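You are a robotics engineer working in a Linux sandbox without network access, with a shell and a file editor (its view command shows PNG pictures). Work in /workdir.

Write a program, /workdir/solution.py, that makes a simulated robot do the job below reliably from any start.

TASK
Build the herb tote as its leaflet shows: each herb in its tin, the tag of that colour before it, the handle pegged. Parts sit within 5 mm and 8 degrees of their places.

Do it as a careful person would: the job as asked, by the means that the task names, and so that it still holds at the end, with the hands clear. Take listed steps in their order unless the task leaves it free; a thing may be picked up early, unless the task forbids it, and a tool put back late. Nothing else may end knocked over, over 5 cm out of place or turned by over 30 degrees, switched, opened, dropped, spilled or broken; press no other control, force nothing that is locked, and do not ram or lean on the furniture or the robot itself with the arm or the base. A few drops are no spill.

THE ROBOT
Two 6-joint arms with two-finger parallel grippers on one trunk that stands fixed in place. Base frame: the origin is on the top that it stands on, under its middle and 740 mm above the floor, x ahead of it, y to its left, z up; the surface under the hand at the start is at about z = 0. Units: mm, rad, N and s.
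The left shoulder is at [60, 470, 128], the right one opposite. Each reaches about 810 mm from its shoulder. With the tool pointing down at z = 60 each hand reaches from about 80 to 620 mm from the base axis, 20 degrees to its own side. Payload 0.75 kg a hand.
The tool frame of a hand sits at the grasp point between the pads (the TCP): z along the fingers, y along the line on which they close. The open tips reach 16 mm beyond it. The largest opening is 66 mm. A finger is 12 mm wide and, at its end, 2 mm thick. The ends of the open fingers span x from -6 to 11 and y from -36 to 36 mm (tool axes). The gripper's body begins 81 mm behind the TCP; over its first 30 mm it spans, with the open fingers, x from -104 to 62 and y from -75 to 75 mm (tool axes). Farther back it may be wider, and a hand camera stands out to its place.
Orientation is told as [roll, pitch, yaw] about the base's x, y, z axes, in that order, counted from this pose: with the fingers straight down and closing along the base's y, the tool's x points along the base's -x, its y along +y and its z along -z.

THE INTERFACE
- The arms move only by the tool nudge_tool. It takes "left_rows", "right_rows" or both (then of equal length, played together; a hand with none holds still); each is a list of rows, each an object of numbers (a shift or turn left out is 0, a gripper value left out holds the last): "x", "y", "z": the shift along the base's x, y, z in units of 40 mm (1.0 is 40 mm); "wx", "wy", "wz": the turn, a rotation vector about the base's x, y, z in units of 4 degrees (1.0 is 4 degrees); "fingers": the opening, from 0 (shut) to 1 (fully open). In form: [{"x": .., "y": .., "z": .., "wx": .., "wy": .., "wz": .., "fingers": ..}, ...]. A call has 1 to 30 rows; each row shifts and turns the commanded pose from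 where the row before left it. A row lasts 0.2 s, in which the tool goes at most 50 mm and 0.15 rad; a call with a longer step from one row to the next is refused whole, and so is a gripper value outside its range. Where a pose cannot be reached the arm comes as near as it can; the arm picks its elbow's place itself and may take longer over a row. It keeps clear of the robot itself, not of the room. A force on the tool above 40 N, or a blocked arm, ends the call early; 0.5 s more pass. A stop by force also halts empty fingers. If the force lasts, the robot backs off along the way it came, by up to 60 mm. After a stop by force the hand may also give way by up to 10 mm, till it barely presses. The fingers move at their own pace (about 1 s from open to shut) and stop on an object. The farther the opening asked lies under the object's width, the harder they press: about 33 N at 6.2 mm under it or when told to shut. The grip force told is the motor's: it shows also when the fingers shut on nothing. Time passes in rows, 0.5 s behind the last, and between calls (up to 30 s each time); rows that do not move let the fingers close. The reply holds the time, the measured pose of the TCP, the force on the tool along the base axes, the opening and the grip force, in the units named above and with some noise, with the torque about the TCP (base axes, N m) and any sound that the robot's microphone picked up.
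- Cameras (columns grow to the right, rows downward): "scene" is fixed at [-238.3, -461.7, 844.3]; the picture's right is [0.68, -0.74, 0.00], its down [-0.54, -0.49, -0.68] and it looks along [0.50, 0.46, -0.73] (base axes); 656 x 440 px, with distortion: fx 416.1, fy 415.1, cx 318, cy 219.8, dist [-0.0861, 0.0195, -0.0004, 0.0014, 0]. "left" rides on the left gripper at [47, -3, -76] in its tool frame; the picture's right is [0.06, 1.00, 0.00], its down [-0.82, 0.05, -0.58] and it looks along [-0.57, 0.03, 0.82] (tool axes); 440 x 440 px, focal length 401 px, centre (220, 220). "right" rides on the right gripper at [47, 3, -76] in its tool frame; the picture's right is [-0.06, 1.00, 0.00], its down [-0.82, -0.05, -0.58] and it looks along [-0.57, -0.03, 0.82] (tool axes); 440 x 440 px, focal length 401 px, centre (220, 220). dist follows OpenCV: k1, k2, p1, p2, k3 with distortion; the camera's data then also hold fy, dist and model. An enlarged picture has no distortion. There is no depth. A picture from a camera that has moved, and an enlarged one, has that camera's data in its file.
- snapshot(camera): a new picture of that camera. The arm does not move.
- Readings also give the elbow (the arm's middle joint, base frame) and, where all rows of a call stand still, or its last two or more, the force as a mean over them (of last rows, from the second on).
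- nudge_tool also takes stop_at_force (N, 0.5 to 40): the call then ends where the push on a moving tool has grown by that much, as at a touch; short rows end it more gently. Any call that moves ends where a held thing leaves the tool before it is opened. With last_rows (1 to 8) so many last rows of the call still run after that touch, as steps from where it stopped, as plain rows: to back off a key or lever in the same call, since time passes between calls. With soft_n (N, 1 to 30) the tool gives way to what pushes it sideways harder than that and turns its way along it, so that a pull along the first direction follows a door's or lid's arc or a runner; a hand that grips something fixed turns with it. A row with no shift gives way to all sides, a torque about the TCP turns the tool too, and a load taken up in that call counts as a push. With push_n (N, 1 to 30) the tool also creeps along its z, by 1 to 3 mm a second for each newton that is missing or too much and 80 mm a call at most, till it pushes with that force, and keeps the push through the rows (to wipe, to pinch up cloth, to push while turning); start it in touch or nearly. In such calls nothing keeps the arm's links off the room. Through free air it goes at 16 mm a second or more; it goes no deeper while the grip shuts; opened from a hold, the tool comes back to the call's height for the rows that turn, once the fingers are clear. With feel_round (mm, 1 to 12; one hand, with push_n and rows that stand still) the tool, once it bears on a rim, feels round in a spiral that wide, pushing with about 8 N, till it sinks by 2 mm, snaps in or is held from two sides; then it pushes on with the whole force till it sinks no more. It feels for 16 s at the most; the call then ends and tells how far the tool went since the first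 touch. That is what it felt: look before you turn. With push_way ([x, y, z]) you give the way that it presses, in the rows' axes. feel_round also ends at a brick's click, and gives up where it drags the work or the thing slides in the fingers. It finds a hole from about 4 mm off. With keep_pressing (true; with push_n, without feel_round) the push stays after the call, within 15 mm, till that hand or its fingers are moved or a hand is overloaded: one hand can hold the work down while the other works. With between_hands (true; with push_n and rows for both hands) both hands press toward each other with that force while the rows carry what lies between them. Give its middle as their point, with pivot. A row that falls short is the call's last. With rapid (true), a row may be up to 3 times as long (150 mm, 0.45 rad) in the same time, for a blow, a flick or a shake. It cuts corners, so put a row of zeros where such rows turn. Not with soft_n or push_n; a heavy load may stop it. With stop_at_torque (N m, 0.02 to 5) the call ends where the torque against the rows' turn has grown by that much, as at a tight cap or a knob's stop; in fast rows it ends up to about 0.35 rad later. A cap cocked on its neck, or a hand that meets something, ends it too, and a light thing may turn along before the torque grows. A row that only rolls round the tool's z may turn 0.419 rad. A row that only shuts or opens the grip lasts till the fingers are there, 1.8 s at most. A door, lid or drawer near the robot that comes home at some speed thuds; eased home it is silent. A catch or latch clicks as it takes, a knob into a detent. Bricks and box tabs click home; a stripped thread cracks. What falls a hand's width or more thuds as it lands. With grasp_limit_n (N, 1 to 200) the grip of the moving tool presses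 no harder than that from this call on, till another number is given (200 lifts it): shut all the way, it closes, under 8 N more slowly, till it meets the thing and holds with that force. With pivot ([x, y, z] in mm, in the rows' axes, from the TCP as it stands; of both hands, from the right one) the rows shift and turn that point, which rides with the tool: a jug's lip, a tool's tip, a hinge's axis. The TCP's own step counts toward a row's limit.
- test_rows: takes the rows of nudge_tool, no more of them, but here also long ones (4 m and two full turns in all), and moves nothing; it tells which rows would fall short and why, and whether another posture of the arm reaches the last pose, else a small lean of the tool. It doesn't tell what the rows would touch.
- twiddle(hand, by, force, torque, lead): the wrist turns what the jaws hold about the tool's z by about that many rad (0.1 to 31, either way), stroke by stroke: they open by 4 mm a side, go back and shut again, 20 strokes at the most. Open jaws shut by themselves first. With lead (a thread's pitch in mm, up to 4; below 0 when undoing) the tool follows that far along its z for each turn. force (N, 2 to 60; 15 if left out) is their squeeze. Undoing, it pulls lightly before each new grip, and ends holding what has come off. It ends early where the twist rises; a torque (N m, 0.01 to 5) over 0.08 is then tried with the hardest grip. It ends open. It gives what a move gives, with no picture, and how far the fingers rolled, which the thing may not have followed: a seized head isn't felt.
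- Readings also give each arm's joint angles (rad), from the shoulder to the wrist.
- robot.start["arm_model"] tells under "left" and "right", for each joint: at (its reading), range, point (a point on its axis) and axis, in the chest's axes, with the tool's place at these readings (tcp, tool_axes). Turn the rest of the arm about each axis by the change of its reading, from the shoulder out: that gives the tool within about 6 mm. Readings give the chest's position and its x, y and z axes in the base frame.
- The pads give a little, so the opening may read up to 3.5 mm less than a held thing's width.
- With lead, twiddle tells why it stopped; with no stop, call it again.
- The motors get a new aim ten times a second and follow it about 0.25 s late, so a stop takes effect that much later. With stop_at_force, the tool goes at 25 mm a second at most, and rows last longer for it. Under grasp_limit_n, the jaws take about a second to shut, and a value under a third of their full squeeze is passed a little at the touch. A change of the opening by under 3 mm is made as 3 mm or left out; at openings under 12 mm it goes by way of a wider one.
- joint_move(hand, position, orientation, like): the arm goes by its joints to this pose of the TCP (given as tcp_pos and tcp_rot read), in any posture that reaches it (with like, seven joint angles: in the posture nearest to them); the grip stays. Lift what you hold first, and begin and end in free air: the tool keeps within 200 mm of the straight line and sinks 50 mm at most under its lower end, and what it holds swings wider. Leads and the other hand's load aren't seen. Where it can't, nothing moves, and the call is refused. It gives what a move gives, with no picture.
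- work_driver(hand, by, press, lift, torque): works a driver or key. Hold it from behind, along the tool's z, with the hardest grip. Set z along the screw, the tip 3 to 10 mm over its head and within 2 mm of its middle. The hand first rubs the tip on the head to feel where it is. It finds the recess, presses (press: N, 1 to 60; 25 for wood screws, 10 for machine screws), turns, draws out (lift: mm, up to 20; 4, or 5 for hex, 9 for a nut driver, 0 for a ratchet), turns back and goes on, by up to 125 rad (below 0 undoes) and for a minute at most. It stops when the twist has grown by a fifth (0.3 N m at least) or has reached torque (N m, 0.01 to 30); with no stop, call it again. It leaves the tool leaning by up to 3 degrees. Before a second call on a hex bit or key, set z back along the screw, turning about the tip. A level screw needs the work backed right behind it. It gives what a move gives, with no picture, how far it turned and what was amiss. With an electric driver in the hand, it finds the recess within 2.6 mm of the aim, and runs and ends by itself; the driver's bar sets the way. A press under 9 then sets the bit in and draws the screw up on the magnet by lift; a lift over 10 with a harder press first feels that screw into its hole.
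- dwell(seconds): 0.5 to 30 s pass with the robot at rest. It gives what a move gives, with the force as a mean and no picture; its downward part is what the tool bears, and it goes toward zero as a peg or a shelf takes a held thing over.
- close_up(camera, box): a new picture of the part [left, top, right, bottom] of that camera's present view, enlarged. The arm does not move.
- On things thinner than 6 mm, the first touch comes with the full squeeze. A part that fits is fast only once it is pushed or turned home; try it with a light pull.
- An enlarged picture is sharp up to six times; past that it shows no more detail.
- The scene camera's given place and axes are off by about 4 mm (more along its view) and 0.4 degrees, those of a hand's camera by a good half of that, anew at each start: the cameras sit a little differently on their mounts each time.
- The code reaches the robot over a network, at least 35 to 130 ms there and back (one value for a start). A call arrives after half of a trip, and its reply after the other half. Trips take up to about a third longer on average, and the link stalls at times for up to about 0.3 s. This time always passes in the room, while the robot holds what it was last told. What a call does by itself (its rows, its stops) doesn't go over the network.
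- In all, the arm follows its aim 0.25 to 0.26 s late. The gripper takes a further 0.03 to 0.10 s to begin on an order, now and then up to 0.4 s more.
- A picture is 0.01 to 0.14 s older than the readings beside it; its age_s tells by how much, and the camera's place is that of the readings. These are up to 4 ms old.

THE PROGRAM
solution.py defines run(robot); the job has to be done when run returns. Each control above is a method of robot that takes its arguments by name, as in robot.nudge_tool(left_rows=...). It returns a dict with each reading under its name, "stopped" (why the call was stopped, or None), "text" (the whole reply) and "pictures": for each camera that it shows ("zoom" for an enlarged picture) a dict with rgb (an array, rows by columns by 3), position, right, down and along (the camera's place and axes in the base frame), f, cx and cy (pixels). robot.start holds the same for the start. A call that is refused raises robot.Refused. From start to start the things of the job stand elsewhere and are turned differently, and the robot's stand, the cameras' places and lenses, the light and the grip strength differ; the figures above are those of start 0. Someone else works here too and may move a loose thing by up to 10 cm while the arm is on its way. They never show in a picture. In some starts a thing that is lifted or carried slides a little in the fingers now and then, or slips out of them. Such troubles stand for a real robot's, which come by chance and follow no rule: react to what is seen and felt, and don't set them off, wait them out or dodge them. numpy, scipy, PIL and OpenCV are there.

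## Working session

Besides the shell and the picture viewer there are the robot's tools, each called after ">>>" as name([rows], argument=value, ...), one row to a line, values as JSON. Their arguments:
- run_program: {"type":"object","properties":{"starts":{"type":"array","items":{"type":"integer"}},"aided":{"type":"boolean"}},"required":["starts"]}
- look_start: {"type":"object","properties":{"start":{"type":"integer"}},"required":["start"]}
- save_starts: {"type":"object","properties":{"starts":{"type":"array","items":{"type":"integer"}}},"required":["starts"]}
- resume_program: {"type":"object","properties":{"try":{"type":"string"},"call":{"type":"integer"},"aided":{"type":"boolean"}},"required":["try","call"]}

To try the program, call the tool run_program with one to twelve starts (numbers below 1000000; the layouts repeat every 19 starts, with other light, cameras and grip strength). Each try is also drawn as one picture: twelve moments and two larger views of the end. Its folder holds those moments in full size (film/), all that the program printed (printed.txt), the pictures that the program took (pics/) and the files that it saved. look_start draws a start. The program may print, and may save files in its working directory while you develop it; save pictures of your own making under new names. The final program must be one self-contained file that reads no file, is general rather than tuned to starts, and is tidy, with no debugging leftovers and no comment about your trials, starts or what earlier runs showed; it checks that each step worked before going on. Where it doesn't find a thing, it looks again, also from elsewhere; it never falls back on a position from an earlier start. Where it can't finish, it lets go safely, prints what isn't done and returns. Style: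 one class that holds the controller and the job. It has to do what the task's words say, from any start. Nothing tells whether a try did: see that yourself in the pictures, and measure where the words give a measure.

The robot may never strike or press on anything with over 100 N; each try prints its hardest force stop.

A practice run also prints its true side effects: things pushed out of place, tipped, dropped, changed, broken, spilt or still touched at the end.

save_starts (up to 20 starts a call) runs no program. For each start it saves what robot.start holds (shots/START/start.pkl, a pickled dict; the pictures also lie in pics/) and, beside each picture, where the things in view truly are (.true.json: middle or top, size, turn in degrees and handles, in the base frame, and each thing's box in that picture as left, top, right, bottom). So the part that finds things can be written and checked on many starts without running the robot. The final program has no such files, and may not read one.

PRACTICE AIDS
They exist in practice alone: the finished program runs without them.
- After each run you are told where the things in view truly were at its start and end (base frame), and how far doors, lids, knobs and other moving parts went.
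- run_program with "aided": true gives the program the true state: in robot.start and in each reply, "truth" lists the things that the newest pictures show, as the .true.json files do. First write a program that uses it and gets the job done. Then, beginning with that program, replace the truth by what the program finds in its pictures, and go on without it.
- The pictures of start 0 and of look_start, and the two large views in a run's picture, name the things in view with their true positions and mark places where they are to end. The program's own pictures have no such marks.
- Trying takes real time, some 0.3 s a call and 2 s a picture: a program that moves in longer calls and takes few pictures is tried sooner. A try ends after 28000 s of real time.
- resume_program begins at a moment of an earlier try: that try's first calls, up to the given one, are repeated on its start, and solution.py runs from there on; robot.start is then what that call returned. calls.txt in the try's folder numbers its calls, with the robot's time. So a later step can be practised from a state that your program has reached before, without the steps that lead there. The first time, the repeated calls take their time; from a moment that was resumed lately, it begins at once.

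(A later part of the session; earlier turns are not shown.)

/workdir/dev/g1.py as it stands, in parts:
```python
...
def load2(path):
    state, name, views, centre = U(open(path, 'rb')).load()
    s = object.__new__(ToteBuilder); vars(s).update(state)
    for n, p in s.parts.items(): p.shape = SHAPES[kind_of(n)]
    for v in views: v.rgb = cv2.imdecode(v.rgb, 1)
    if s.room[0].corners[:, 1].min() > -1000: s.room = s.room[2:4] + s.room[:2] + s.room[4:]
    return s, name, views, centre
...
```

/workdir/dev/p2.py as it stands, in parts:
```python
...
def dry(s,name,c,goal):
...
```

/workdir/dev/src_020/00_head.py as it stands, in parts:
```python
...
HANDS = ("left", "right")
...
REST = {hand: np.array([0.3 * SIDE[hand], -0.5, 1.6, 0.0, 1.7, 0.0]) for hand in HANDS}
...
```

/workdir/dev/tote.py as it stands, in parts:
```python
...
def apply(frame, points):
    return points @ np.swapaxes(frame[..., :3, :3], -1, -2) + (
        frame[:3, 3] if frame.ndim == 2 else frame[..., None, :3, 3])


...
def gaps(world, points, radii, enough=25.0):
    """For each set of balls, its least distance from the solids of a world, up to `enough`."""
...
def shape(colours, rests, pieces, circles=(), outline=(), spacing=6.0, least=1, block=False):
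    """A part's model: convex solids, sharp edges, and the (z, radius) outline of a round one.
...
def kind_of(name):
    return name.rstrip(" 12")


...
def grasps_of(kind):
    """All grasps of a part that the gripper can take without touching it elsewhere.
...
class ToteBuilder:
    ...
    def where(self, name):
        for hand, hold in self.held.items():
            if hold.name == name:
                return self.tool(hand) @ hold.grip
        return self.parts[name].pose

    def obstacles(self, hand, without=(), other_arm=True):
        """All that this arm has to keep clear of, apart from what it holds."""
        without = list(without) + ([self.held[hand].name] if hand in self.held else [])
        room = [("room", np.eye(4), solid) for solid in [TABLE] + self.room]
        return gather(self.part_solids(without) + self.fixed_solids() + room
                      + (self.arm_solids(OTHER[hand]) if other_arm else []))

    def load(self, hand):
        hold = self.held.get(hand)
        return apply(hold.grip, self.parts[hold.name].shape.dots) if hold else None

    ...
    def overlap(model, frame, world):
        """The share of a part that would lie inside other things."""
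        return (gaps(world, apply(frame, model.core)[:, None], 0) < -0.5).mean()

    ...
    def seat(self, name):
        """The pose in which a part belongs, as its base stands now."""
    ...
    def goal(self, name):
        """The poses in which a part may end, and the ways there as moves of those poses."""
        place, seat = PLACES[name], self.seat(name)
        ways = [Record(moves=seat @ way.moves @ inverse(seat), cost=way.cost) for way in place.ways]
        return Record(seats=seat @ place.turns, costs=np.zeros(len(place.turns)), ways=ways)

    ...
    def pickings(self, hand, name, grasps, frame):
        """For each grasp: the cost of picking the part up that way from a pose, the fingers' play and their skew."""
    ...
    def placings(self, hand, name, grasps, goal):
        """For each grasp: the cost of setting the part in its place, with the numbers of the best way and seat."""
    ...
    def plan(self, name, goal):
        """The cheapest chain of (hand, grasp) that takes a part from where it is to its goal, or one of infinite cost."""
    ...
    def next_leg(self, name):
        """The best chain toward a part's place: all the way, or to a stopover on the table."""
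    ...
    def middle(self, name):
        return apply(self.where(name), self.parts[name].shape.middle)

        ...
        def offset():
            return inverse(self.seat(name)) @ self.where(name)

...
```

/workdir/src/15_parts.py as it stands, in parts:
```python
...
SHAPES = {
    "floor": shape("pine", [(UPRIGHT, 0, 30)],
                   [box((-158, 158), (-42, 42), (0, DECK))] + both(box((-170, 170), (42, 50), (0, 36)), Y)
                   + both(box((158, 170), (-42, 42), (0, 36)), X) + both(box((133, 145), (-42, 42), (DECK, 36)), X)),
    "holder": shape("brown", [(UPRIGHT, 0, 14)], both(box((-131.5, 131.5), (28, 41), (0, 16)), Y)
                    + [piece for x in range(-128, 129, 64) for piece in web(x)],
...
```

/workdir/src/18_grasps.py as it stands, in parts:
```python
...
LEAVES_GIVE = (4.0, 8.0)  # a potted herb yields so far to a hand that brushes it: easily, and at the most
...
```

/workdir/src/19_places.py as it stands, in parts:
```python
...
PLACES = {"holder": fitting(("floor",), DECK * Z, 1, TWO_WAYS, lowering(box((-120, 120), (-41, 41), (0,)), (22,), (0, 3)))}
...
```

```bash
cd /workdir; cat src/35_survey.py; cat dev/harness.py; cat dev/scripts/b.py; cat dev/p2.py; cat dev/g2.py; ls dev/cache/fallen | wc -l
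```

```text
    # ---------------------------------------------------------------- first look and calibration

    def rest(self, hand):
        """Takes an empty hand out of the way."""
        if hand not in self.held and np.abs(self.joints(hand) - REST[hand]).max() > 0.1:
            self.travel(hand, REST[hand])

    def rise(self):
        """Brings both hands from their start to above all that may stand on the table."""
        for hand in HANDS:
            raised = self.joints(hand) + np.outer(np.arange(0.1, 0.7, 0.05), [0, -1, 0.1, 0, 0.4, 0])
            high = self.tool(hand, raised)[:, 2, 3] > 335
            self.follow(hand, [raised[high.argmax() if high.any() else -1]])
        self.room = list(UNSEEN)
        for hand in HANDS:
            self.rest(hand)

    def table_pictures(self, scatter=0.0):
        """Pictures of the whole table: from above by both hands, and by the fixed camera in enlarged windows."""
        views = []
        for hand in HANDS:
            world, balls = self.obstacles(hand), hand_balls(FULL_OPENING)
            spots = SURVEY * [1, SIDE[hand], 1, 1, SIDE[hand]] + scatter * self.random.uniform(-1, 1, SURVEY.shape)
            for spot in spots:
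                q = self.aiming(hand, spot[:3], np.r_[spot[3:], 0], np.radians(np.arange(-180, 180, 10)))
                q = q[(self.leeway(hand, q) > 0.03) & (self.clearance(hand, q, world, balls) > 15)]
                if len(q) and self.travel(hand, q[np.argmin(np.abs(q - self.joints(hand)) @ SWING)]):
                    views.append(self.look(hand))
            self.rest(hand)
        patch = box((-165, 165), (-125, 125), (0, 60))
        views += [self.look_at("scene", patch + (x, y, 0)) for x in (190, 520) for y in range(-400, 700, 250)]
        return [view for view in views if view]

    def leaflet_pictures(self):
        views = []
        for hand in HANDS:
            for q in self.leaflet_postures(hand, self.obstacles(hand), hand_balls(FULL_OPENING)):
                if self.travel(hand, q):
                    views.append(self.look(hand, (45, 45, 395, 395)))
            self.rest(hand)
        return views + [view for view in [self.look_at("scene", LEAFLET_ZONE + box((-80, 80), (-260, 300), (-130, 130)))] if view]

    def leaflet_postures(self, hand, world, balls, count=10):
        """Postures, as unlike as can be, in which the hand's camera faces the leaflet."""
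        eyes = self.random.uniform((100, -450, 280), (560, 500, 620), (9000, 3))
        away = np.linalg.norm(eyes - LEAFLET_ZONE, axis=1)
        eyes = eyes[(away > 330) & (away < 560) & (unit(eyes - LEAFLET_ZONE) @ LEAFLET_FACING > 0.68)]
        q = self.aiming(hand, eyes, LEAFLET_ZONE, self.random.uniform(-np.pi, np.pi, len(eyes)))
        q = q[(self.leeway(hand, q) > 0.08) & (q[:, 4] > 0.6) & (np.abs(q[:, 2] - 1.55) < 0.8)][:500]
        q = q[self.clearance(hand, q, world, balls) > 20]
        chosen = [q[0]]
        while len(chosen) <= count:
            distance = np.linalg.norm((q[:, None] - chosen) * [1.5, 1.5, 1.2, 1, 1.2, 0.6], axis=-1)
            chosen.append(q[distance.min(1).argmax()])
        chosen, tour = chosen[1:], [self.joints(hand)]
        while chosen:
            tour.append(chosen.pop(np.argmin(np.abs(chosen - tour[-1]) @ SWING)))
        return tour[1:]

    def leaflet_matches(self, views):
        """Spots of the leaflet's print that show in two pictures: both pictures' numbers, both pixels."""
        sift, matcher, rows = cv2.SIFT_create(900), cv2.BFMatcher(), []
        found = [sift.detectAndCompute(cv2.cvtColor(view.rgb, cv2.COLOR_RGB2GRAY), None) for view in views]
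        for a, b in itertools.combinations([k for k, (spots, _) in enumerate(found) if len(spots) > 30], 2):
            pixels = np.array([found[a][0][best.queryIdx].pt + found[b][0][best.trainIdx].pt
                               for best, second in matcher.knnMatch(found[a][1], found[b][1], k=2)
                               if best.distance < 0.75 * second.distance])
            if len(pixels) >= 25:
                agree = np.flatnonzero(cv2.findHomography(pixels[:, :2], pixels[:, 2:], cv2.RANSAC, 1.2)[1])
                if len(agree) >= 20:
                    rows += [np.r_[a, b, pair - 0.25] for pair in pixels[self.random.permutation(agree)[:25]]]
        return np.array(rows).reshape(-1, 6)

    def calibrate(self, views):
        """Finds the joints' offsets, the cameras' mounts and the leaflet, from pictures of its flat print."""
        matches = self.leaflet_matches(views)
        if len(matches) < 500:
            return False
        first, second = matches[:, :2].T.astype(int)
        focal, centre = np.array([[view.focal] for view in views]), np.array([view.centre for view in views])
        sights = np.c_[(matches[:, 2:4] - centre[first]) / focal[first], np.ones(len(first))]
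        on_hand = np.repeat([4.0, 0.004], 3)
        spread = np.r_[np.full(12, 0.03), on_hand, on_hand, 1.7 * on_hand, 200, 0.5, 0.5,
                       np.full(6, 5.0), np.full(3 * len(views), 0.002)]

        def misses(scaled):
            values = scaled * spread
            self.offset = dict(zip(HANDS, values[:12].reshape(2, 6)))
            self.shift = dict(zip(HANDS, values[33:39].reshape(2, 3)))
            for camera, step in zip(HANDS + ("scene",), values[12:30].reshape(3, 6)):
                self.mount[camera] = moved(self.given_mount[camera], step)
            for view in views:
                self.place_view(view)
            frames = np.array([view.pose for view in views])
            eyes, axes = frames[:, :3, 3], spin(values[39:].reshape(-1, 3)) @ frames[:, :3, :3]
            facing = spin(np.r_[0, values[31:33]]) @ LEAFLET_FACING
            rays = np.einsum("nij,nj->ni", axes[first], sights)
            depth = ((LEAFLET_ZONE - eyes[first]) @ facing + values[30]) / (rays @ facing)
            spots = eyes[first] + rays * depth[:, None]
            local = np.einsum("nji,nj->ni", axes[second], spots - eyes[second])
            pixels = local[:, :2] / local[:, 2:] * focal[second] + centre[second]
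            return np.r_[(pixels - matches[:, 4:]).ravel() / 0.8, scaled], spots, facing

        scaled = np.zeros(len(spread))
        for turn in range(7):
            miss = misses(scaled)[0]
            slope = np.array([misses(scaled + 1e-4 * along)[0] - miss for along in np.eye(len(scaled))]) / 1e-4
            slope[33:39, :2 * len(matches)] *= turn > 2
            weight = np.where(np.arange(len(miss)) < 2 * len(matches), 1 / (1 + (turn > 1) * miss ** 2 / 4), 1)
            scaled = scaled - np.linalg.solve((slope * weight) @ slope.T, slope @ (weight * miss))
        miss, spots, facing = misses(scaled)
        across = unit(np.cross(Z, facing))
        up = np.cross(facing, across)
        foot = spots.mean(0) - up * spots[:, 2].mean() / up[2]
        foot += across * np.percentile((spots - foot) @ across, (0.3, 99.7)).mean()
        sheet = foot + box((-222, 222), (0, 303), (2,)) @ np.array([across, up, facing])
        self.leaflet = convex(np.vstack([sheet, sheet[1::2] * [1, 1, 0] - 60 * facing * [1, 1, 0]]))
        self.wall = convex(box((sheet[1::2, 0].mean() + 50, 1000), (-1200, 1200), (0, 1200)))
        for hand in HANDS:
            change = self.motors(hand, self.told[hand]) - self.read[hand]
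            self.read[hand], self.aim[hand] = self.read[hand] + change, self.aim[hand] + change
        return np.median(np.abs(miss)) < 1

    def level(self, views):
        """Shifts each arm and the fixed camera so that all see the tote's floor at one place, flat on the table."""
        floor = self.parts["floor"]
        across = unit(floor.pose[:3, 1] * [1, 1, 0]) * np.sign(floor.pose[:2, 1] @ floor.pose[:2, 3])
        floor.pose = pose(floor.pose[:3, 3] * [1, 1, 0], np.c_[np.cross(across, Z), across, Z])
        for camera in self.mount:
            own, body = [view for view in views if view.camera == camera], self.body("floor", floor.pose, 2.5, 0.005)
            self.fit([body], own)
            if body.support > 0.45 and body.seen > 100:
                change = floor.pose[:3, 3] - body.pose[:3, 3]
                if camera in HANDS:
                    self.shoulder[camera] = self.shoulder[camera] + change
                else:
                    self.mount[camera] = pose(change @ own[0].given[:3, :3]) @ self.mount[camera]
        for view in views:
            self.place_view(view)


# ==================================================================== development harness
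import os, pickle, time, traceback
np.set_printoptions(precision=1, suppress=True, linewidth=250)
START = int(os.getcwd().split('start')[-1].split('_')[0]) if 'start' in os.getcwd() else -1


def fmt(v):
    if isinstance(v, (float, np.floating)): return f'{v:.2f}'
    if isinstance(v, np.ndarray): return str(v[:3, 3]) if v.shape == (4, 4) else str(v) if v.size <= 6 else f'<{v.shape}>'
    if isinstance(v, Record): return ''
    if isinstance(v, (list, tuple)): return ','.join(v) if v and all(isinstance(x, str) for x in v) else f'#{len(v)}'
    return str(v)


class Dev(ToteBuilder):
    calls, depth, shots, truth, pictures, patience = 0, 0, 0, None, True, 8

    def say(s, *a):
        with open('log.txt', 'a') as f: print(f'{s.calls:4d} {time.process_time():4.0f} ' + ' ' * s.depth, *a, file=f)

    def call(s, name, **k):
        r = s.dropping(k)
        if r: return r
        r = super().call(name, **k); s.calls += 1; s.reply = r
        for t in r.get('truth') or (): vars(s).setdefault('seen_true', []).append(t)
        if r.get('truth'): s.truth = r['truth']
        for h in HANDS if 'left_joint angles' in r else ():
            d = np.delete(r[h + '_joint angles'], 2) - s.read[h]
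            if getattr(s, 'signs', None) is None: s.signs = {}
            if np.abs(np.abs(np.delete(r[h + '_joint angles'], 2))[[0, 3, 5]] - np.abs(s.read[h])[[0, 3, 5]]).max() > 0.05: s.say('JOINTS', h, r[h + '_joint angles'], s.read[h].round(3).tolist())
        odd = [l for l in r['text'].split('\n') if l.strip() and not l.startswith(('left_', 'right_', 'chest', 'time', 'stops so far')) and 'joints allow' not in l]
        if name != 'close_up' and (r.get('stopped') or odd): s.say('!!', name, r.get('stopped'), ' | '.join(odd)[:300])
        return r

    drop_in = None

    def dropping(s, k):
        """Dev only: opens the fingers a little at a chosen row, to practise the recovery."""
        for h in s.held:
            rows = k.get(h + '_rows')
            if rows and 'x' in rows[0] and s.drop_in is not None and len(s.held) == 1:
                if s.drop_in < len(rows):
                    rows = rows[:s.drop_in + 3]; rows[s.drop_in]['fingers'] = min(1.0, (s.width[h] + 7) / 66); s.drop_in = None
                    s.say('DROP', s.held[h].name, s.middle(s.held[h].name))
                    s.call('nudge_tool', **{h + '_rows': rows + [{}, {}]})
                    return dict(s.call('nudge_tool', **{h + '_rows': [{'fingers': 0.0}, {}]}), stopped='dropped')
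                s.drop_in -= len(rows)

    def slim(s, views): return [Record(**{k: (cv2.imencode('.jpg', v, [1, 97, cv2.IMWRITE_JPEG_SAMPLING_FACTOR, cv2.IMWRITE_JPEG_SAMPLING_FACTOR_444])[1] if k == 'rgb' else v) for k, v in vars(w).items() if k in ('camera', 'rgb', 'focal', 'size', 'centre', 'given', 'told', 'width', 'tool', 'pose')}) for w in views]

    def store(s, label, *more):
        os.makedirs('dumps', exist_ok=True)
        state = {k: v for k, v in vars(s).items() if k not in ('robot', 'reply', 'lens', 'parts', 'mishaps')}
        state['parts'] = {n: Record(pose=p.pose) for n, p in s.parts.items()}
        pickle.dump((state, *more), open(f'dumps/{label}.pkl', 'wb'))

    def keep(s, label):
        pickle.dump({k: v for k, v in vars(s).items() if k not in ('robot', 'reply', 'mishaps')}, open(f'ck_{label.replace(" ", "_")}.pkl', 'wb')); s.say('CHECKPOINT', label, s.calls)

    @classmethod
    def load_from(cls, robot, path):
        s = object.__new__(cls); vars(s).update(pickle.load(open(path, 'rb'))); s.robot = robot; s.depth = s.trouble_count = 0; s.give = LEAVES_GIVE[0]; s.mishaps = (RuntimeError, ValueError, LookupError, robot.Refused)
        for n, p in s.parts.items(): p.shape = SHAPES[kind_of(n)]
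        return s

    def fit(s, bodies, views, worlds=None):
        before = [b.pose for b in bodies]
        r = super().fit(bodies, views, worlds)
        if worlds is None and hasattr(s, 'stocked') and not hasattr(views[0], 'refit'):
            for v in r.views if r else (): v.refit = True
            s.shots += 1
            s.say(f'fit#{s.shots}', ''.join(v.camera[0] for v in views), ' '.join(
                f'[{b.name} s{b.support:.2f} n{b.seen} d{step_between(p @ pose(b.model.middle), b.pose @ pose(b.model.middle)) * np.repeat([1, 57.3], 3)}]' for b, p in zip(bodies, before)))
            if r and s.pictures:
                ims = []
                for k, v in enumerate(r.views):
                    sc = 440 / v.rgb.shape[0]; im = cv2.resize(v.rgb[..., ::-1], None, fx=sc, fy=sc); m = r.marks.view == k
                    pts = np.zeros((0, 3)); 
                    for p, a in zip((s.project(v, r.marks.points[m]) + .5) * sc, r.agreement[m]): cv2.circle(im, (int(p[0]), int(p[1])), 1, (0, 255, 0) if a > .3 else (0, 0, 255), -1)
                    ims.append(im)
                os.makedirs('dbg', exist_ok=True); cv2.imwrite(f'dbg/{s.shots:03d}.jpg', np.hstack(ims), [1, 85])
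        return r

    dump = ()

    def measure(s, names, views):
        if names[0] in s.dump:
            os.makedirs('dumps', exist_ok=True)
            state = {k: v for k, v in vars(s).items() if k not in ('robot', 'reply', 'lens', 'parts', 'mishaps')}
            state['parts'] = {n: Record(pose=p.pose) for n, p in s.parts.items()}
            slim = [Record(**{k: (cv2.imencode('.png', v)[1] if k == 'rgb' else v) for k, v in vars(w).items() if k in ('camera', 'rgb', 'focal', 'size', 'centre', 'given', 'told', 'width', 'tool', 'pose')}) for w in views]
            pickle.dump((state, names, slim), open(f'dumps/{s.shots + 1:03d}.pkl', 'wb'))
        return super().measure(names, views)

    def set_fingers(s, hand, opening, squeeze=200):
        c = s.calls; super().set_fingers(hand, opening, squeeze)
        if s.calls > c and opening < 66: s.say('fingers', hand, round(float(opening), 1), '->', s.width[hand], s.reply[hand + '_finger_force'])

    def advance(s, hand, goal, way):
        r = super().advance(hand, goal, way)
        s.say(f'advance short {r:.1f} err', step_between(goal, s.tool(hand)) * np.repeat([1, 57.3], 3), 'F', np.array(s.reply.get(hand + '_contact_force', 0)), 'w', s.width[hand]); return r

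    def peck(s, hand, tool, spots, back, within):
        super().peck(hand, tool, spots, back, within)
        s.say('peck', *(apply(s.tool(hand), spots) - apply(tool, spots)), 'F', np.array(s.reply[hand + '_contact_force']))

    def attempt(s, action, name):
        def watched(name):
            try: action(name)
            except (ValueError, LookupError, s.robot.Refused): s.say('BUG', traceback.format_exc()); print('BUG'); raise
        ok = super().attempt(watched, name)
        if not ok:
            s.say('TROUBLE', name, s.troubles[name]); s.trouble_count = getattr(s, 'trouble_count', 0) + 1
            if s.trouble_count < 7: print(s.calls, name, s.troubles[name])
            if s.trouble_count >= s.patience: raise SystemError('patience')
        elif action == s.install: s.keep(name)
        return ok

    def colour_shares(s, name, views):
        r = super().colour_shares(name, views); s.say('shares', name, r if r is None else f'{r[0]:.2f} {r.max():.2f} {r.mean():.2f}'); return r

    def plan(s, name, goal):
        c = super().plan(name, goal)
        s.say('plan', name, f'give {s.give}', (round(float(c.cost), 1), [f"{h} w{g.width:.0f} k{getattr(g, 'skew', 0)} at{apply(g.tool, np.array([2.5, 0, 11])).round()} z{g.tool[:3, 2]}" for h, g in c.steps])); return c

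    def travel(s, hand, q):
        ok = super().travel(hand, q)
        if not ok: s.say('travel failed', hand, np.round(q, 2).tolist(), 'clear', s.clearance(hand, np.array([s.joints(hand), q]), s.obstacles(hand), hand_balls(s.width[hand], s.load(hand))))
        return ok


def traced(name, short=False):
    def method(s, *a, **k):
        if not short: s.say('>', name, *map(fmt, a))
        s.depth += 1
        try: r = getattr(super(Dev, s), name)(*a, **k)
        finally: s.depth -= 1
        if short: s.say(name, *map(fmt, a[:1]), '=', fmt(r) if not isinstance(r, tuple) else ' '.join(map(fmt, r)))
        elif r is not None and not isinstance(r, Record): s.say('<', name, fmt(r))
        return r
    setattr(Dev, name, method)


for name_ in ('locate', 'pick', 'hand_over', 'put', 'insert', 'thread', 'let_go', 'is_home', 'set_down', 'even_out', 'shuffle', 'pair_up', 'stopover'): traced(name_)
for name_ in ('settle', 'misfit', 'find', 'line_up'): traced(name_, True)


def begin(robot, args):
    if args and args[0].endswith('.pkl'): return Dev.load_from(robot, '/workdir/runs/' + args[0])
    s = Dev(robot); s.take_stock(); s.stocked = True; s.keep('stock'); return s


def attempt(s, f, *a):
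    try: f(*a); return True
    except RuntimeError as e: s.say('TROUBLE', e); print(*a, e)
    except Exception: s.say(traceback.format_exc()); print(traceback.format_exc()[-500:])


def run(robot):
    args = ARGS
    try:
        s = begin(robot, args)
        for names in STEPS:
            if not s.do_step(names) or names[0] in args: break
        else: s.say('FINAL'); s.do_step([name for name in TAGS + PEGS if not s.stays(name)])
        for hand in HANDS: s.rest(hand)
        print('left:', [n for n in PLACES if n not in s.built][:3], s.calls)
    except SystemError: print('gave up', s.calls)
    except Exception: print(traceback.format_exc()[-500:])
# offline dry run of the whole job: plans and routes, no pictures
from ds import *
import os
def desc(hand,g,P):
    T=P@g.tool; return f"{hand[0]} w{g.width:.0f} at{apply(g.tool,np.array([2.5,0,11])).round().astype(int).tolist()} t{np.degrees(np.arccos(-T[2,2])):.0f}".replace(', ',',')
def setup(n):
    s,*_=cal(n); s.parts,s.room=pickle.load(open(f'/workdir/dev/cache/stock{n}.pkl','rb'))
    if not any(r.corners[:,2].max()>1000 for r in s.room): s.room.append(s.wall)
    for k,p in s.parts.items(): p.shape=SHAPES[kind_of(k)]
    for h in HANDS: s.read[h]=REST[h]-s.offset[h]
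    s.give=LEAVES_GIVE[0]
    return s
def go(s,h,T):
    q=T if T.ndim==1 else s.solve(h,T); t=time.time(); p=s.route(h,q,s.obstacles(h),hand_balls(s.width[h],s.load(h))); assert p is None or np.allclose(p[-1],q); s.pl.append(0 if p is None else (np.abs(np.diff(np.vstack([s.joints(h),p]),axis=0))@SWING).sum()/(np.abs(q-s.joints(h))@SWING+1e-9)); s.read[h]=q-s.offset[h]; s.rt.append(time.time()-t); return p is not None
def jump(s,h,T): s.read[h]=s.solve(h,T)-s.offset[h]
def dry(s,name,c,goal):
    bad=''
    for k,(h,g) in enumerate(c.steps):
        if k:
            gv=OTHER[h]; F=c.meetings[k-1]
            if F is None: return bad+'M'
            bad+='m'*(not go(s,gv,F@inverse(s.held[gv].grip)))
        s.width[h]=min(66,g.width+getattr(g,'play',16)); T=skewed(s.where(name),getattr(g,'skew',0))@g.tool
        bad+='g'*(not go(s,h,T@pose(-(STANDOFF+g.depth)*Z))); jump(s,h,T); s.width[h]=g.width
        if k:
            s.parts[name].pose=s.where(name); del s.held[gv]; jump(s,gv,s.tool(gv)@pose(-RETREAT*Z))
        s.held[h]=Record(name=name,grip=inverse(g.tool),grasp=g)
        if k: bad+='r'*(not go(s,gv,REST[gv]))
        else: jump(s,h,pose(LIFT*Z)@T)
    cost,(w,t)=s.placings(h,name,s.present_grasp(h),goal); mv=goal.ways[w[0]].moves; T=goal.seats[t[0]]@g.tool; s.way_no=w[0]
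    bad+='p'*(not go(s,h,mv[0]@T)); del s.held[h]; s.parts[name].pose=goal.seats[t[0]]; jump(s,h,mv[-1]@T@pose(-(RETREAT+g.depth)*Z)); s.width[h]=g.width+RELEASE
    return bad+'b'*(not go(s,h,REST[h]))
def leg(s,n,name,c):
    P=s.where(name); ok=c.cost<np.inf; bad=dry(s,name,c,c.goal) if ok else ''; s.held={}
    for h in HANDS: s.read[h]=REST[h]-s.offset[h]
    if int(sys.argv[1])>1: print(n,f'{name:10s} give {s.give}',(round(float(c.cost),1),bad,int(s.way_no),[desc(h,g,P if k==0 else s.where(name))+f" k{getattr(g,'skew',0)}" for k,(h,g) in enumerate(c.steps)]) if ok else None,flush=True)
    return f"{c.cost:.0f}{'abc'[len(c.steps)-1]}{bad.upper()}{'!'*(s.give>4)}" if ok else 'None'
if __name__=='__main__':
  only=os.environ.get('ONLY')
  for n in FULL[int(sys.argv[1])::2] if int(sys.argv[1])<2 else map(int,sys.argv[1:]):
    s=setup(n); row=[]; s.rt=[0]; s.pl=[1]
    for name in PLACES:
        if name not in s.parts: s.parts[name]=Record(shape=SHAPES[kind_of(name)],pose=s.seat(name)); row.append('-'); continue
        if not only or any(o in name for o in only.split(',')):
            txt=''
            if name==PEGS[0]: s.pair_up(PEGS)
            for o in s.in_the_way(name) if name not in TAGS+PEGS else (): txt+='['+leg(s,n,o,s.plan(o,s.parking(o,s.middle(o))))+']'
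            c=s.next_leg(name); txt+=leg(s,n,name,c)
            if not c.final: txt+='>'+leg(s,n,name,s.plan(name,s.goal(name)))
            row.append(txt)
        s.parts[name].pose=s.seat(name); s.built.append(name)
    print(f'{n:2d}',' '.join(f'{r:4s}' for r in row),f'route max {max(s.rt):.1f}',flush=True)
"""Offline: review + find on dumped views, flip margins, then plans."""
from g1 import *
from p2 import desc
k, n = map(int, sys.argv[1].split('/'))
files = [f for f in sorted(glob.glob(f'/workdir/runs/{os.environ.get("RUN", "026")}_*/dumps/*.pkl')) if len(sys.argv) < 3 or any(a in f for a in sys.argv[2:])]
for f in files[k::n]:
    s, name, views, centre = load2(f); st = f.split('start')[1].split('/')[0]; had = set(s.parts)
    s.review(centre, views); lost = had - set(s.parts)
    ok = s.find(name, views, centre, 140, True); txt = f'{st} {name} {"" if ok else "MISS"} {lost or ""}'
    for o in lost: txt += f' {s.find(o, views, s.fallen[o], 140, True)}'
    if ok:
        P = s.where(name); m = s.parts[name].shape; T = true_of(s, name)
        if T: txt += f" e{min(np.linalg.norm(t['centre'] - s.middle(name)) for t in T):.0f}"
        if name not in TAGS and name != 'holder':
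            sc = []
            for F in s.likenesses(name, P)[:2]:
                b = s.tracked(name); b.pose = F; s.fit([b], views); sc.append(b.support)
            txt += f' flip{sc[0] - sc[1]:+.2f}'
        cv2.imwrite(f'/workdir/view/g/{kind_of(name).split()[-1]}_{st}_{name[0]}.png', draw(s, name, P, views, txt))
        os.makedirs('/workdir/dev/cache/fallen', exist_ok=True)
        pickle.dump((f, {n: p.pose for n, p in s.parts.items()}), open(f'/workdir/dev/cache/fallen/{st}_{name}.pkl', 'wb'))
    print(txt, flush=True)
79
```

```bash
cd /workdir/dev; cat g1.py; cat scripts/d.py; ls cache/fallen | tr '\n' ';'
```

```text
"""Offline: the search for fallen parts on dumped views. g1.py k/n [kind]"""
from fd import *
from ds import NAMES
import time
def load2(path):
    state, name, views, centre = U(open(path, 'rb')).load()
    s = object.__new__(ToteBuilder); vars(s).update(state)
    for n, p in s.parts.items(): p.shape = SHAPES[kind_of(n)]
    for v in views: v.rgb = cv2.imdecode(v.rgb, 1)
    if s.room[0].corners[:, 1].min() > -1000: s.room = s.room[2:4] + s.room[:2] + s.room[4:]
    return s, name, views, centre
def true_of(s, name):
    c = {}
    for t in s.seen_true:
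        if NAMES.get(t['name'], t['name'].replace(' herb', '').replace(' plug', '')) == kind_of(name): c[tuple(np.round(np.array(t['centre']) / 5))] = t
    c = [t for t in c.values() if not any(kind_of(n) == kind_of(name) and np.linalg.norm(s.middle(n) - t['centre']) < 6 for n in s.parts)]
    return c
def draw(s, name, P, views, text, at=None):
    m = SHAPES[kind_of(name)]; mid = apply(P, m.middle) if at is None else np.array(at); ims = []
    order = sorted(views, key=lambda v: np.linalg.norm((s.project(v, mid) - v.centre) / v.size) + 0.3 * (v.camera == 'scene'))[:2]
    for v in order:
        c = s.project(v, mid); r = 0.6 * m.size.max() * v.focal / apply(inverse(v.pose), mid)[2] + 8; k = 100 / r
        im = cv2.warpAffine(v.rgb[..., ::-1], np.array([[k, 0, 100 - k * c[0]], [0, k, 100 - k * c[1]]]), (200, 200), flags=cv2.INTER_CUBIC); im = (255 * (im / 255) ** 0.75).astype(np.uint8)
        if P is not None:
            pts = s.edges_seen(m, P, v, gather([('t', pose(-999 * Z), TRUNK[0])]))[0]
            for p in (s.project(v, pts) - c) * k + 100: cv2.circle(im, (int(p[0]), int(p[1])), 0, (255, 255, 0), -1)
        ims.append(im)
    im = np.hstack(ims); cv2.putText(im, text, (3, 12), 0, 0.4, (0, 255, 255), 1); return im
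if __name__ == '__main__':
    k, n = map(int, sys.argv[1].split('/')); os.makedirs('/workdir/view/g', exist_ok=True)
    files = [f for f in sorted(glob.glob(f'/workdir/runs/{os.environ.get("RUN", "026")}_*/dumps/*.pkl'), key=lambda f: (f.split('/')[-1].split('_')[-1][:3] in ('tin', 'tag') and f.split('_')[-1] or f.split('/')[-1], f)) if len(sys.argv) < 3 or any(a in f for a in sys.argv[2:])]
    for f in files[k::n]:
        s, name, views, centre = load2(f); t = time.time(); b = s.rummage(name, views); t = time.time() - t; T = true_of(s, name); st = f.split('start')[1].split('/')[0]
        tr = min(T, key=lambda q: np.linalg.norm(np.array(q['centre']) - (apply(b.pose, b.model.middle) if b else centre)), default=None)
        err = np.linalg.norm(tr['centre'] - apply(b.pose, b.model.middle)) if b and tr else -1
        txt = f"{st} {name} e{err:.0f} " + (f"s{b.support:.2f} c{b.cover:.2f} m{b.merit:.2f}" if b else 'None')
        print(txt, (f"z{tr['centre'][2]:.0f} t{tr['tilt']} d{np.linalg.norm((tr['centre'] - centre)[:2]):.0f}" if tr else 'unseen'), f'{t:.0f}s', flush=True)
        if b or tr: cv2.imwrite(f'/workdir/view/g/{kind_of(name).split()[-1]}_{st}_{name[0]}.png', draw(s, name, b.pose if b else None, views, txt, tr['centre'] if tr else None))


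def run(robot):
    try:
        s = begin(robot, ARGS); rnd = np.random.default_rng(START); s.pictures = False
        names = ['peg 1', TAGS[START % 4], 'handle', 'slat 2', HERBS[START % 4], TINS[START % 4], TINS[(START + 1) % 4], 'board 1', 'holder']
        for name in names:
            try:
                if name not in s.parts: continue
                s.locate(name); g = grasps_of(kind_of(name)); best = []
                for h in HANDS:
                    f = Record(**vars(g)); c, f.play, f.skew = s.pickings(h, name, g, s.where(name)); k = np.argmin(c); best.append((c[k], h, chosen_rows(f, k)))
                c, h, grasp = min(best, key=lambda b: b[0])
                if c > 40: continue
                s.held[h] = s.grasp(name, h, grasp); s.drop_in = int(rnd.integers(5, 24))
                try:
                    s.glide(h, pose(LIFT * Z) @ s.tool(h))
                    for _ in range(6):
                        T = s.tool(h); T[:3, 3] += s.middle('floor') * [1, 1, 0] + 230 * Z + rnd.normal(size=3) * (40, 60, 20) - s.middle(name)
                        if s.leeway(h, s.solve(h, T)) > 0.05: s.travel(h, s.solve(h, T))
                    s.drop_in = 0; s.glide(h, pose(10 * Z) @ s.tool(h))
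                except RuntimeError as e: s.say('E', e)
                s.drop_in = None
                if name not in s.fallen: s.say('not dropped'); s.empty_hands(); continue
                centre = s.fallen[name]; s.seen_true = []
                views = s.look_round(centre, 130 + SHAPES[kind_of(name)].size[0] / 4, 6)
                s.store(name.replace(' ', '_'), name, s.slim(views), centre)
                s.find(name, views, centre, 140)
            except RuntimeError as e: s.say('TROUBLE', name, e); s.empty_hands()
        print('ok', s.calls)
    except Exception: print(traceback.format_exc()[-500:])
19_blue tin.pkl;19_board 1.pkl;19_handle.pkl;19_holder.pkl;19_parsley.pkl;19_peg 1.pkl;19_slat 2.pkl;19_white tag.pkl;19_white tin.pkl;21_board 1.pkl;21_handle.pkl;21_holder.pkl;21_peg 1.pkl;21_pink tin.pkl;21_sage.pkl;21_slat 2.pkl;21_yellow tin.pkl;22_chives.pkl;22_handle.pkl;22_holder.pkl;22_white tin.pkl;22_yellow tag.pkl;22_yellow tin.pkl;24_basil.pkl;24_blue tag.pkl;24_blue tin.pkl;24_handle.pkl;24_holder.pkl;24_peg 1.pkl;24_pink tin.pkl;24_slat 2.pkl;27_blue tin.pkl;27_board 1.pkl;27_handle.pkl;27_holder.pkl;27_parsley.pkl;27_peg 1.pkl;27_slat 2.pkl;27_white tag.pkl;27_white tin.pkl;29_board 1.pkl;29_handle.pkl;29_holder.pkl;29_peg 1.pkl;29_pink tag.pkl;29_pink tin.pkl;29_sage.pkl;29_yellow tin.pkl;31_blue tin.pkl;31_board 1.pkl;31_handle.pkl;31_holder.pkl;31_parsley.pkl;31_peg 1.pkl;31_slat 2.pkl;31_white tin.pkl;33_board 1.pkl;33_handle.pkl;33_holder.pkl;33_pink tag.pkl;33_pink tin.pkl;33_slat 2.pkl;33_yellow tin.pkl;34_board 1.pkl;34_handle.pkl;34_holder.pkl;34_peg 1.pkl;34_slat 2.pkl;34_white tin.pkl;34_yellow tag.pkl;36_basil.pkl;36_blue tag.pkl;36_blue tin.pkl;36_board 1.pkl;36_handle.pkl;36_holder.pkl;36_peg 1.pkl;36_pink tin.pkl;36_slat 2.pkl;
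```

```bash
cd /workdir/dev; cat > p3.py <<'EOF'
"""Offline: dry-run plans for the fallen poses. p3.py k/n [filter]"""
from g1 import *
import p2
from p2 import desc, dry
def prepare(path):
    f, poses = pickle.load(open(path, 'rb')); s, name, views, centre = load2(f)
    s.parts = {n: Record(shape=SHAPES[kind_of(n)], pose=P) for n, P in poses.items()}
    s.held = {}; s.setbacks = {h: [] for h in HANDS}; s.give = LEAVES_GIVE[0]; s.built = []; s.rt = [0]; s.pl = [1]
    for h in HANDS: s.read[h] = REST[h] - s.offset[h]; s.width[h] = 66
    for n in PLACES:
        if n == name: break
        s.parts[n] = Record(shape=SHAPES[kind_of(n)], pose=s.seat(n)); s.built.append(n)
    return s, name
def leg(s, name, c):
    P = s.where(name); ok = c.cost < np.inf; bad = dry(s, name, c, c.goal) if ok else ''; s.held = {}
    for h in HANDS: s.read[h] = REST[h] - s.offset[h]
    return f"{c.cost:.0f}{'abc'[len(c.steps)-1]}{bad.upper()}{'!'*(s.give>4)}" if ok else 'None'
if __name__ == '__main__':
    k, n = map(int, sys.argv[1].split('/'))
    files = [f for f in sorted(glob.glob('cache/fallen/*.pkl'), key=lambda f: f.split('_')[-1].split()[-1] if 'tin' in f or 'tag' in f else f.split('_')[-1]) if len(sys.argv) < 3 or any(a in f for a in sys.argv[2:])]
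    for f in files[k::n]:
        s, name = prepare(f); P = s.where(name); m = s.parts[name].shape; t = time.time()
        ov = s.overlap(m, P, s.obstacles('left', [name], other_arm=False))
        txt = f"{f.split('/')[-1][:-4]:14s} at{s.middle(name).round().astype(int).tolist()} up{P[2, :3].round(1).tolist()} ov{ov:.1f} "
        try:
            c = s.next_leg(name); txt += leg(s, name, c)
            if not c.final and c.cost < np.inf: txt += '>' + leg(s, name, s.plan(name, s.goal(name)))
        except RuntimeError as e: txt += str(e)
        print(txt.replace(', ', ','), f'{time.time() - t:.0f}s', flush=True)
EOF
export OMP_NUM_THREADS=1; (timeout 560 python3 p3.py 0/2 > /tmp/p3a.txt 2>&1 &  timeout 560 python3 p3.py 1/2 > /tmp/p3b.txt 2>&1; wait); cat /tmp/p3a.txt /tmp/p3b.txt | sort -t_ -k2,2 
```

```text
36_basil       at[218,-378,25] up[-0.9,-0.3,0.1] ov0.0 4a 1s
24_basil       at[77,-62,65] up[0.0,0.0,1.0] ov0.0 2a 1s
36_blue tag    at[172,157,10] up[-0.0,-1.0,-0.0] ov0.0 2a 1s
24_blue tag    at[221,326,10] up[0.0,-1.0,0.2] ov0.0 6a 1s
27_blue tin    at[164,-373,26] up[-0.0,1.0,-0.0] ov0.0 7b 1s
24_blue tin    at[265,-150,29] up[-0.2,1.0,-0.0] ov0.0 1a 1s
31_blue tin    at[344,-372,27] up[-0.4,-0.9,-0.0] ov0.0 9b 2s
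19_blue tin    at[379,-395,41] up[-0.0,-0.0,1.0] ov0.0 1a 1s
36_blue tin    at[380,-384,41] up[-0.0,-0.0,1.0] ov0.0 1a 1s
31_board 1     at[142,-128,25] up[-1.0,0.1,-0.2] ov0.0 None 4s
36_board 1     at[148,27,49] up[0.1,-1.0,-0.3] ov0.0 2a 0s
29_board 1     at[303,-30,132] up[-0.0,-0.2,1.0] ov0.0 1a 0s
19_board 1     at[393,1,44] up[1.0,-0.0,0.0] ov0.0 4a 0s
33_board 1     at[398,65,115] up[-0.1,0.0,1.0] ov0.0 1a 0s
27_board 1     at[404,-7,36] up[-1.0,-0.0,-0.3] ov0.0 None 4s
34_board 1     at[594,430,48] up[0.0,-1.0,-0.2] ov0.1 None 4s
21_board 1     at[73,-44,24] up[-0.9,-0.4,-0.1] ov0.0 None 3s
22_chives      at[613,-283,22] up[-0.7,-0.7,0.0] ov0.0 8b 2s
27_handle      at[231,3,43] up[-0.0,1.0,0.1] ov0.1 8b 2s
36_handle      at[293,27,42] up[-0.0,0.0,-1.0] ov0.6 None 12s
31_handle      at[331,-1,8] up[0.0,1.0,0.0] ov0.0 14a 1s
19_handle      at[336,31,6] up[-0.0,-0.0,-1.0] ov0.1 None 11s
21_handle      at[351,-58,10] up[0.0,-1.0,0.0] ov0.0 None 14s
33_handle      at[374,106,9] up[0.0,1.0,0.1] ov0.0 None 12s
24_handle      at[375,119,5] up[0.0,-0.0,1.0] ov0.1 None 12s
29_handle      at[423,-1,24] up[0.0,-0.0,1.0] ov0.0 1a 1s
34_handle      at[458,-37,26] up[-0.0,0.0,1.0] ov0.0 3a 1s
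22_handle      at[464,8,26] up[0.0,-0.0,-1.0] ov0.0 1a 1s
31_holder      at[112,264,8] up[-0.0,-0.0,-1.0] ov0.0 11b 0s
21_holder      at[191,267,7] up[-0.0,-0.0,-1.0] ov0.0 None 3s
19_holder      at[222,378,7] up[0.0,-0.0,1.0] ov0.0 7a 0s
27_holder      at[255,338,8] up[0.0,-0.0,1.0] ov0.0 5a 0s
29_holder      at[267,377,8] up[-0.0,-0.0,1.0] ov0.0 8a 0s
33_holder      at[271,436,7] up[-0.0,-0.0,1.0] ov0.1 5a 0s
24_holder      at[273,429,8] up[-0.0,0.0,-1.0] ov0.0 13b 0s
36_holder      at[285,323,7] up[-0.0,-0.0,1.0] ov0.0 None 2s
22_holder      at[304,274,29] up[0.1,0.1,-1.0] ov0.0 9b 0s
34_holder      at[73,224,7] up[-0.0,-0.0,-1.0] ov0.0 12b 0s
19_parsley     at[315,-175,62] up[0.0,0.0,1.0] ov0.0 6a 1s
31_parsley     at[339,-432,61] up[-0.0,-0.0,1.0] ov0.0 2a 1s
27_parsley     at[506,-350,21] up[-0.7,-0.7,0.1] ov0.0 6a 1s
27_peg 1       at[174,227,8] up[-0.8,0.6,0.0] ov0.0 16a 14s
34_peg 1       at[205,288,20] up[-0.0,0.0,1.0] ov0.0 3a 1s
31_peg 1       at[298,470,23] up[0.0,0.0,1.0] ov0.0 3a 1s
29_peg 1       at[314,98,33] up[0.0,0.0,1.0] ov0.1 None 40s
21_peg 1       at[365,126,8] up[-1.0,0.0,-0.0] ov0.0 None 33s
36_peg 1       at[418,153,7] up[-0.9,0.4,0.0] ov0.0 None 32s
24_peg 1       at[481,556,19] up[-0.0,0.0,-1.0] ov0.0 None 37s
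19_peg 1       at[676,455,7] up[1.0,0.1,-0.0] ov0.0 None 29s
33_pink tag    at[327,319,15] up[0.0,-0.5,0.9] ov0.0 15c 2s
29_pink tag    at[506,472,8] up[0.0,-0.7,-0.7] ov0.0 7b 1s
33_pink tin    at[136,4,41] up[0.0,0.0,1.0] ov0.0 1a 1s
21_pink tin    at[167,-269,40] up[0.0,0.0,1.0] ov0.0 3a 1s
29_pink tin    at[191,-228,41] up[-0.0,-0.0,1.0] ov0.0 1a 1s
24_pink tin    at[210,-324,30] up[0.8,-0.6,-0.0] ov0.0 2a 1s
36_pink tin    at[409,-277,29] up[0.6,0.8,0.0] ov0.0 2a 1s
21_sage        at[291,47,81] up[-0.0,-0.0,1.0] ov0.4 3a 1s
29_sage        at[356,-253,24] up[-0.9,0.4,0.0] ov0.0 2a 1s
34_slat 2      at[277,40,43] up[0.0,1.0,0.3] ov0.1 None 8s
36_slat 2      at[324,-16,53] up[-0.0,0.2,1.0] ov0.2 None 11s
27_slat 2      at[332,-25,13] up[-0.0,-0.8,-0.6] ov0.0 None 5s
33_slat 2      at[364,107,30] up[0.0,0.9,0.4] ov0.0 7a 1s
24_slat 2      at[380,118,31] up[-0.0,0.0,1.0] ov0.0 None 11s
19_slat 2      at[399,22,23] up[-0.0,-1.0,-0.0] ov0.0 6a 1s
21_slat 2      at[428,-12,36] up[-0.0,-0.0,1.0] ov0.0 10b 2s
31_slat 2      at[429,-7,24] up[0.0,-0.0,1.0] ov0.0 10b 2s
19_white tag   at[193,213,11] up[0.0,-0.9,0.4] ov0.0 7b 1s
27_white tag   at[198,401,16] up[-0.0,-0.5,0.9] ov0.0 3a 1s
22_white tin   at[130,-280,39] up[0.0,0.0,1.0] ov0.0 1a 1s
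31_white tin   at[195,-378,38] up[-0.0,0.0,1.0] ov0.0 1a 1s
34_white tin   at[208,-282,40] up[0.0,0.0,1.0] ov0.0 1a 1s
27_white tin   at[311,-203,28] up[0.2,1.0,-0.0] ov0.0 6b 2s
19_white tin   at[98,-320,41] up[0.0,0.0,1.0] ov0.0 2a 1s
22_yellow tag  at[173,351,9] up[-0.0,-1.0,-0.0] ov0.0 7b 1s
34_yellow tag  at[557,339,11] up[-0.0,1.0,0.0] ov0.0 9b 1s
29_yellow tin  at[276,15,54] up[-0.0,0.0,1.0] ov0.6 1a 1s
21_yellow tin  at[289,-74,43] up[0.3,-0.9,-0.0] ov0.0 22b 12s
22_yellow tin  at[318,-498,38] up[-0.0,0.0,1.0] ov0.0 1a 1s
33_yellow tin  at[342,-172,41] up[-0.0,-0.0,1.0] ov0.0 1a 1s
```

```bash
cd /workdir/dev; cat > p4.py <<'EOF'
"""Why is there no plan for a fallen pose? p4.py filters"""
from p3 import *
ims = []
for key in sys.argv[1:]:
    f = glob.glob(f'cache/fallen/{key}*.pkl')[0]; s, name = prepare(f); g = grasps_of(kind_of(name)); P = s.where(name)
    txt = f'{key} floor at{s.middle("floor").round().astype(int).tolist()} '
    for h in HANDS:
        c = s.pickings(h, name, g, P)[0]; e = s.placings(h, name, g, s.goal(name))[0]
        txt += f'{h[0]}: pick {np.isfinite(c).sum()} min {c.min():.0f} place {np.isfinite(e).sum()} min {e.min():.0f}; '
    w = s.obstacles('left', [name], other_arm=False); near = {}
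    for o in set(w.owners):
        sel = np.array([x == o for x in w.owners]); ww = Record(planes=w.planes[sel], low=w.low[sel], high=w.high[sel])
        d = gaps(ww, apply(P, s.parts[name].shape.dots), 0, 30)
        if d < 15 and o != 'room': near[o] = round(float(d))
    print(txt, near, flush=True)
    st = key.split('_')[0]; im = cv2.imread(f'/workdir/view/g/{kind_of(name).split()[-1]}_{st}_{name[0]}.png'); ims.append(im)
while len(ims) % 3: ims.append(ims[0] * 0)
cv2.imwrite('/workdir/view/a.png', np.vstack([np.hstack(ims[k:k + 3]) for k in range(0, len(ims), 3)]))
EOF
OMP_NUM_THREADS=1 python3 p4.py 31_board 27_board 34_board 21_board 19_handle 21_handle 33_handle 24_handle 21_holder 36_holder 21_peg 36_peg 24_peg 19_peg 34_slat 36_slat 27_slat 24_slat
```

```text
31_board floor at[204, 28, 18] l: pick 0 min inf place 142 min 0; r: pick 0 min inf place 30 min 1;  {'floor': 0, 'holder': 6}
27_board floor at[194, 10, 18] l: pick 0 min inf place 142 min 0; r: pick 0 min inf place 30 min 1;  {'rack': 9, 'slat 1': 0}
34_board floor at[236, 51, 18] l: pick 0 min inf place 154 min 0; r: pick 0 min inf place 26 min 1;  {}
21_board floor at[290, 0, 18] l: pick 0 min inf place 160 min 0; r: pick 0 min inf place 24 min 1;  {'trunk': -2}
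19_handle floor at[253, 64, 18] l: pick 0 min inf place 296 min 0; r: pick 0 min inf place 88 min 0;  {'rack': 10}
21_handle floor at[290, 0, 18] l: pick 0 min inf place 232 min 0; r: pick 0 min inf place 232 min 0;  {'floor': 0, 'holder': 10, 'board 2': 9, 'peg 1': -2}
33_handle floor at[281, 101, 18] l: pick 0 min inf place 296 min 0; r: pick 0 min inf place 96 min 0;  {'rack': 3}
24_handle floor at[302, 103, 18] l: pick 0 min inf place 292 min 0; r: pick 0 min inf place 76 min 0;  {'rack': 7, 'floor': 9, 'rail': 6}
21_holder floor at[290, 0, 18] l: pick 21 min 3 place 0 min inf; r: pick 0 min inf place 0 min inf;  {'yellow tag': 1}
36_holder floor at[299, 14, 18] l: pick 24 min 3 place 0 min inf; r: pick 0 min inf place 0 min inf;  {'handle': 8, 'floor': 3}
21_peg floor at[290, 0, 18] l: pick 0 min inf place 1128 min 2; r: pick 0 min inf place 24 min 18;  {'floor': 13}
36_peg floor at[299, 14, 18] l: pick 0 min inf place 1104 min 2; r: pick 0 min inf place 24 min 19;  {}
24_peg floor at[302, 103, 18] l: pick 172 min 2 place 1104 min 2; r: pick 0 min inf place 0 min inf;  {'stand': 11}
19_peg floor at[253, 64, 18] l: pick 0 min inf place 1080 min 2; r: pick 0 min inf place 0 min inf;  {}
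34_slat floor at[236, 51, 18] l: pick 0 min inf place 38 min 5; r: pick 0 min inf place 12 min 5;  {'board 1': -5, 'basil': 10, 'white tag': 7, 'floor': -1, 'pink tin': 0, 'white tin': -7, 'holder': 5, 'board 2': -3, 'chives': 2, 'parsley': -1, 'yellow tin': -4, 'sage': 6, 'blue tin': 4, 'slat 1': 4}
36_slat floor at[299, 14, 18] l: pick 0 min inf place 26 min 5; r: pick 0 min inf place 28 min 5;  {'board 1': 2, 'basil': -6, 'handle': 11, 'floor': -1, 'pink tin': -9, 'white tin': -4, 'holder': 5, 'board 2': -2, 'chives': 0, 'parsley': 3, 'yellow tin': -7, 'sage': -2, 'blue tin': -12, 'slat 1': -2}
27_slat floor at[194, 10, 18] l: pick 0 min inf place 14 min 12; r: pick 0 min inf place 46 min 5;  {'rack': 4, 'floor': 2}
24_slat floor at[302, 103, 18] l: pick 0 min inf place 30 min 5; r: pick 0 min inf place 12 min 5;  {'handle': 0, 'rack': 6, 'board 2': 14}
```

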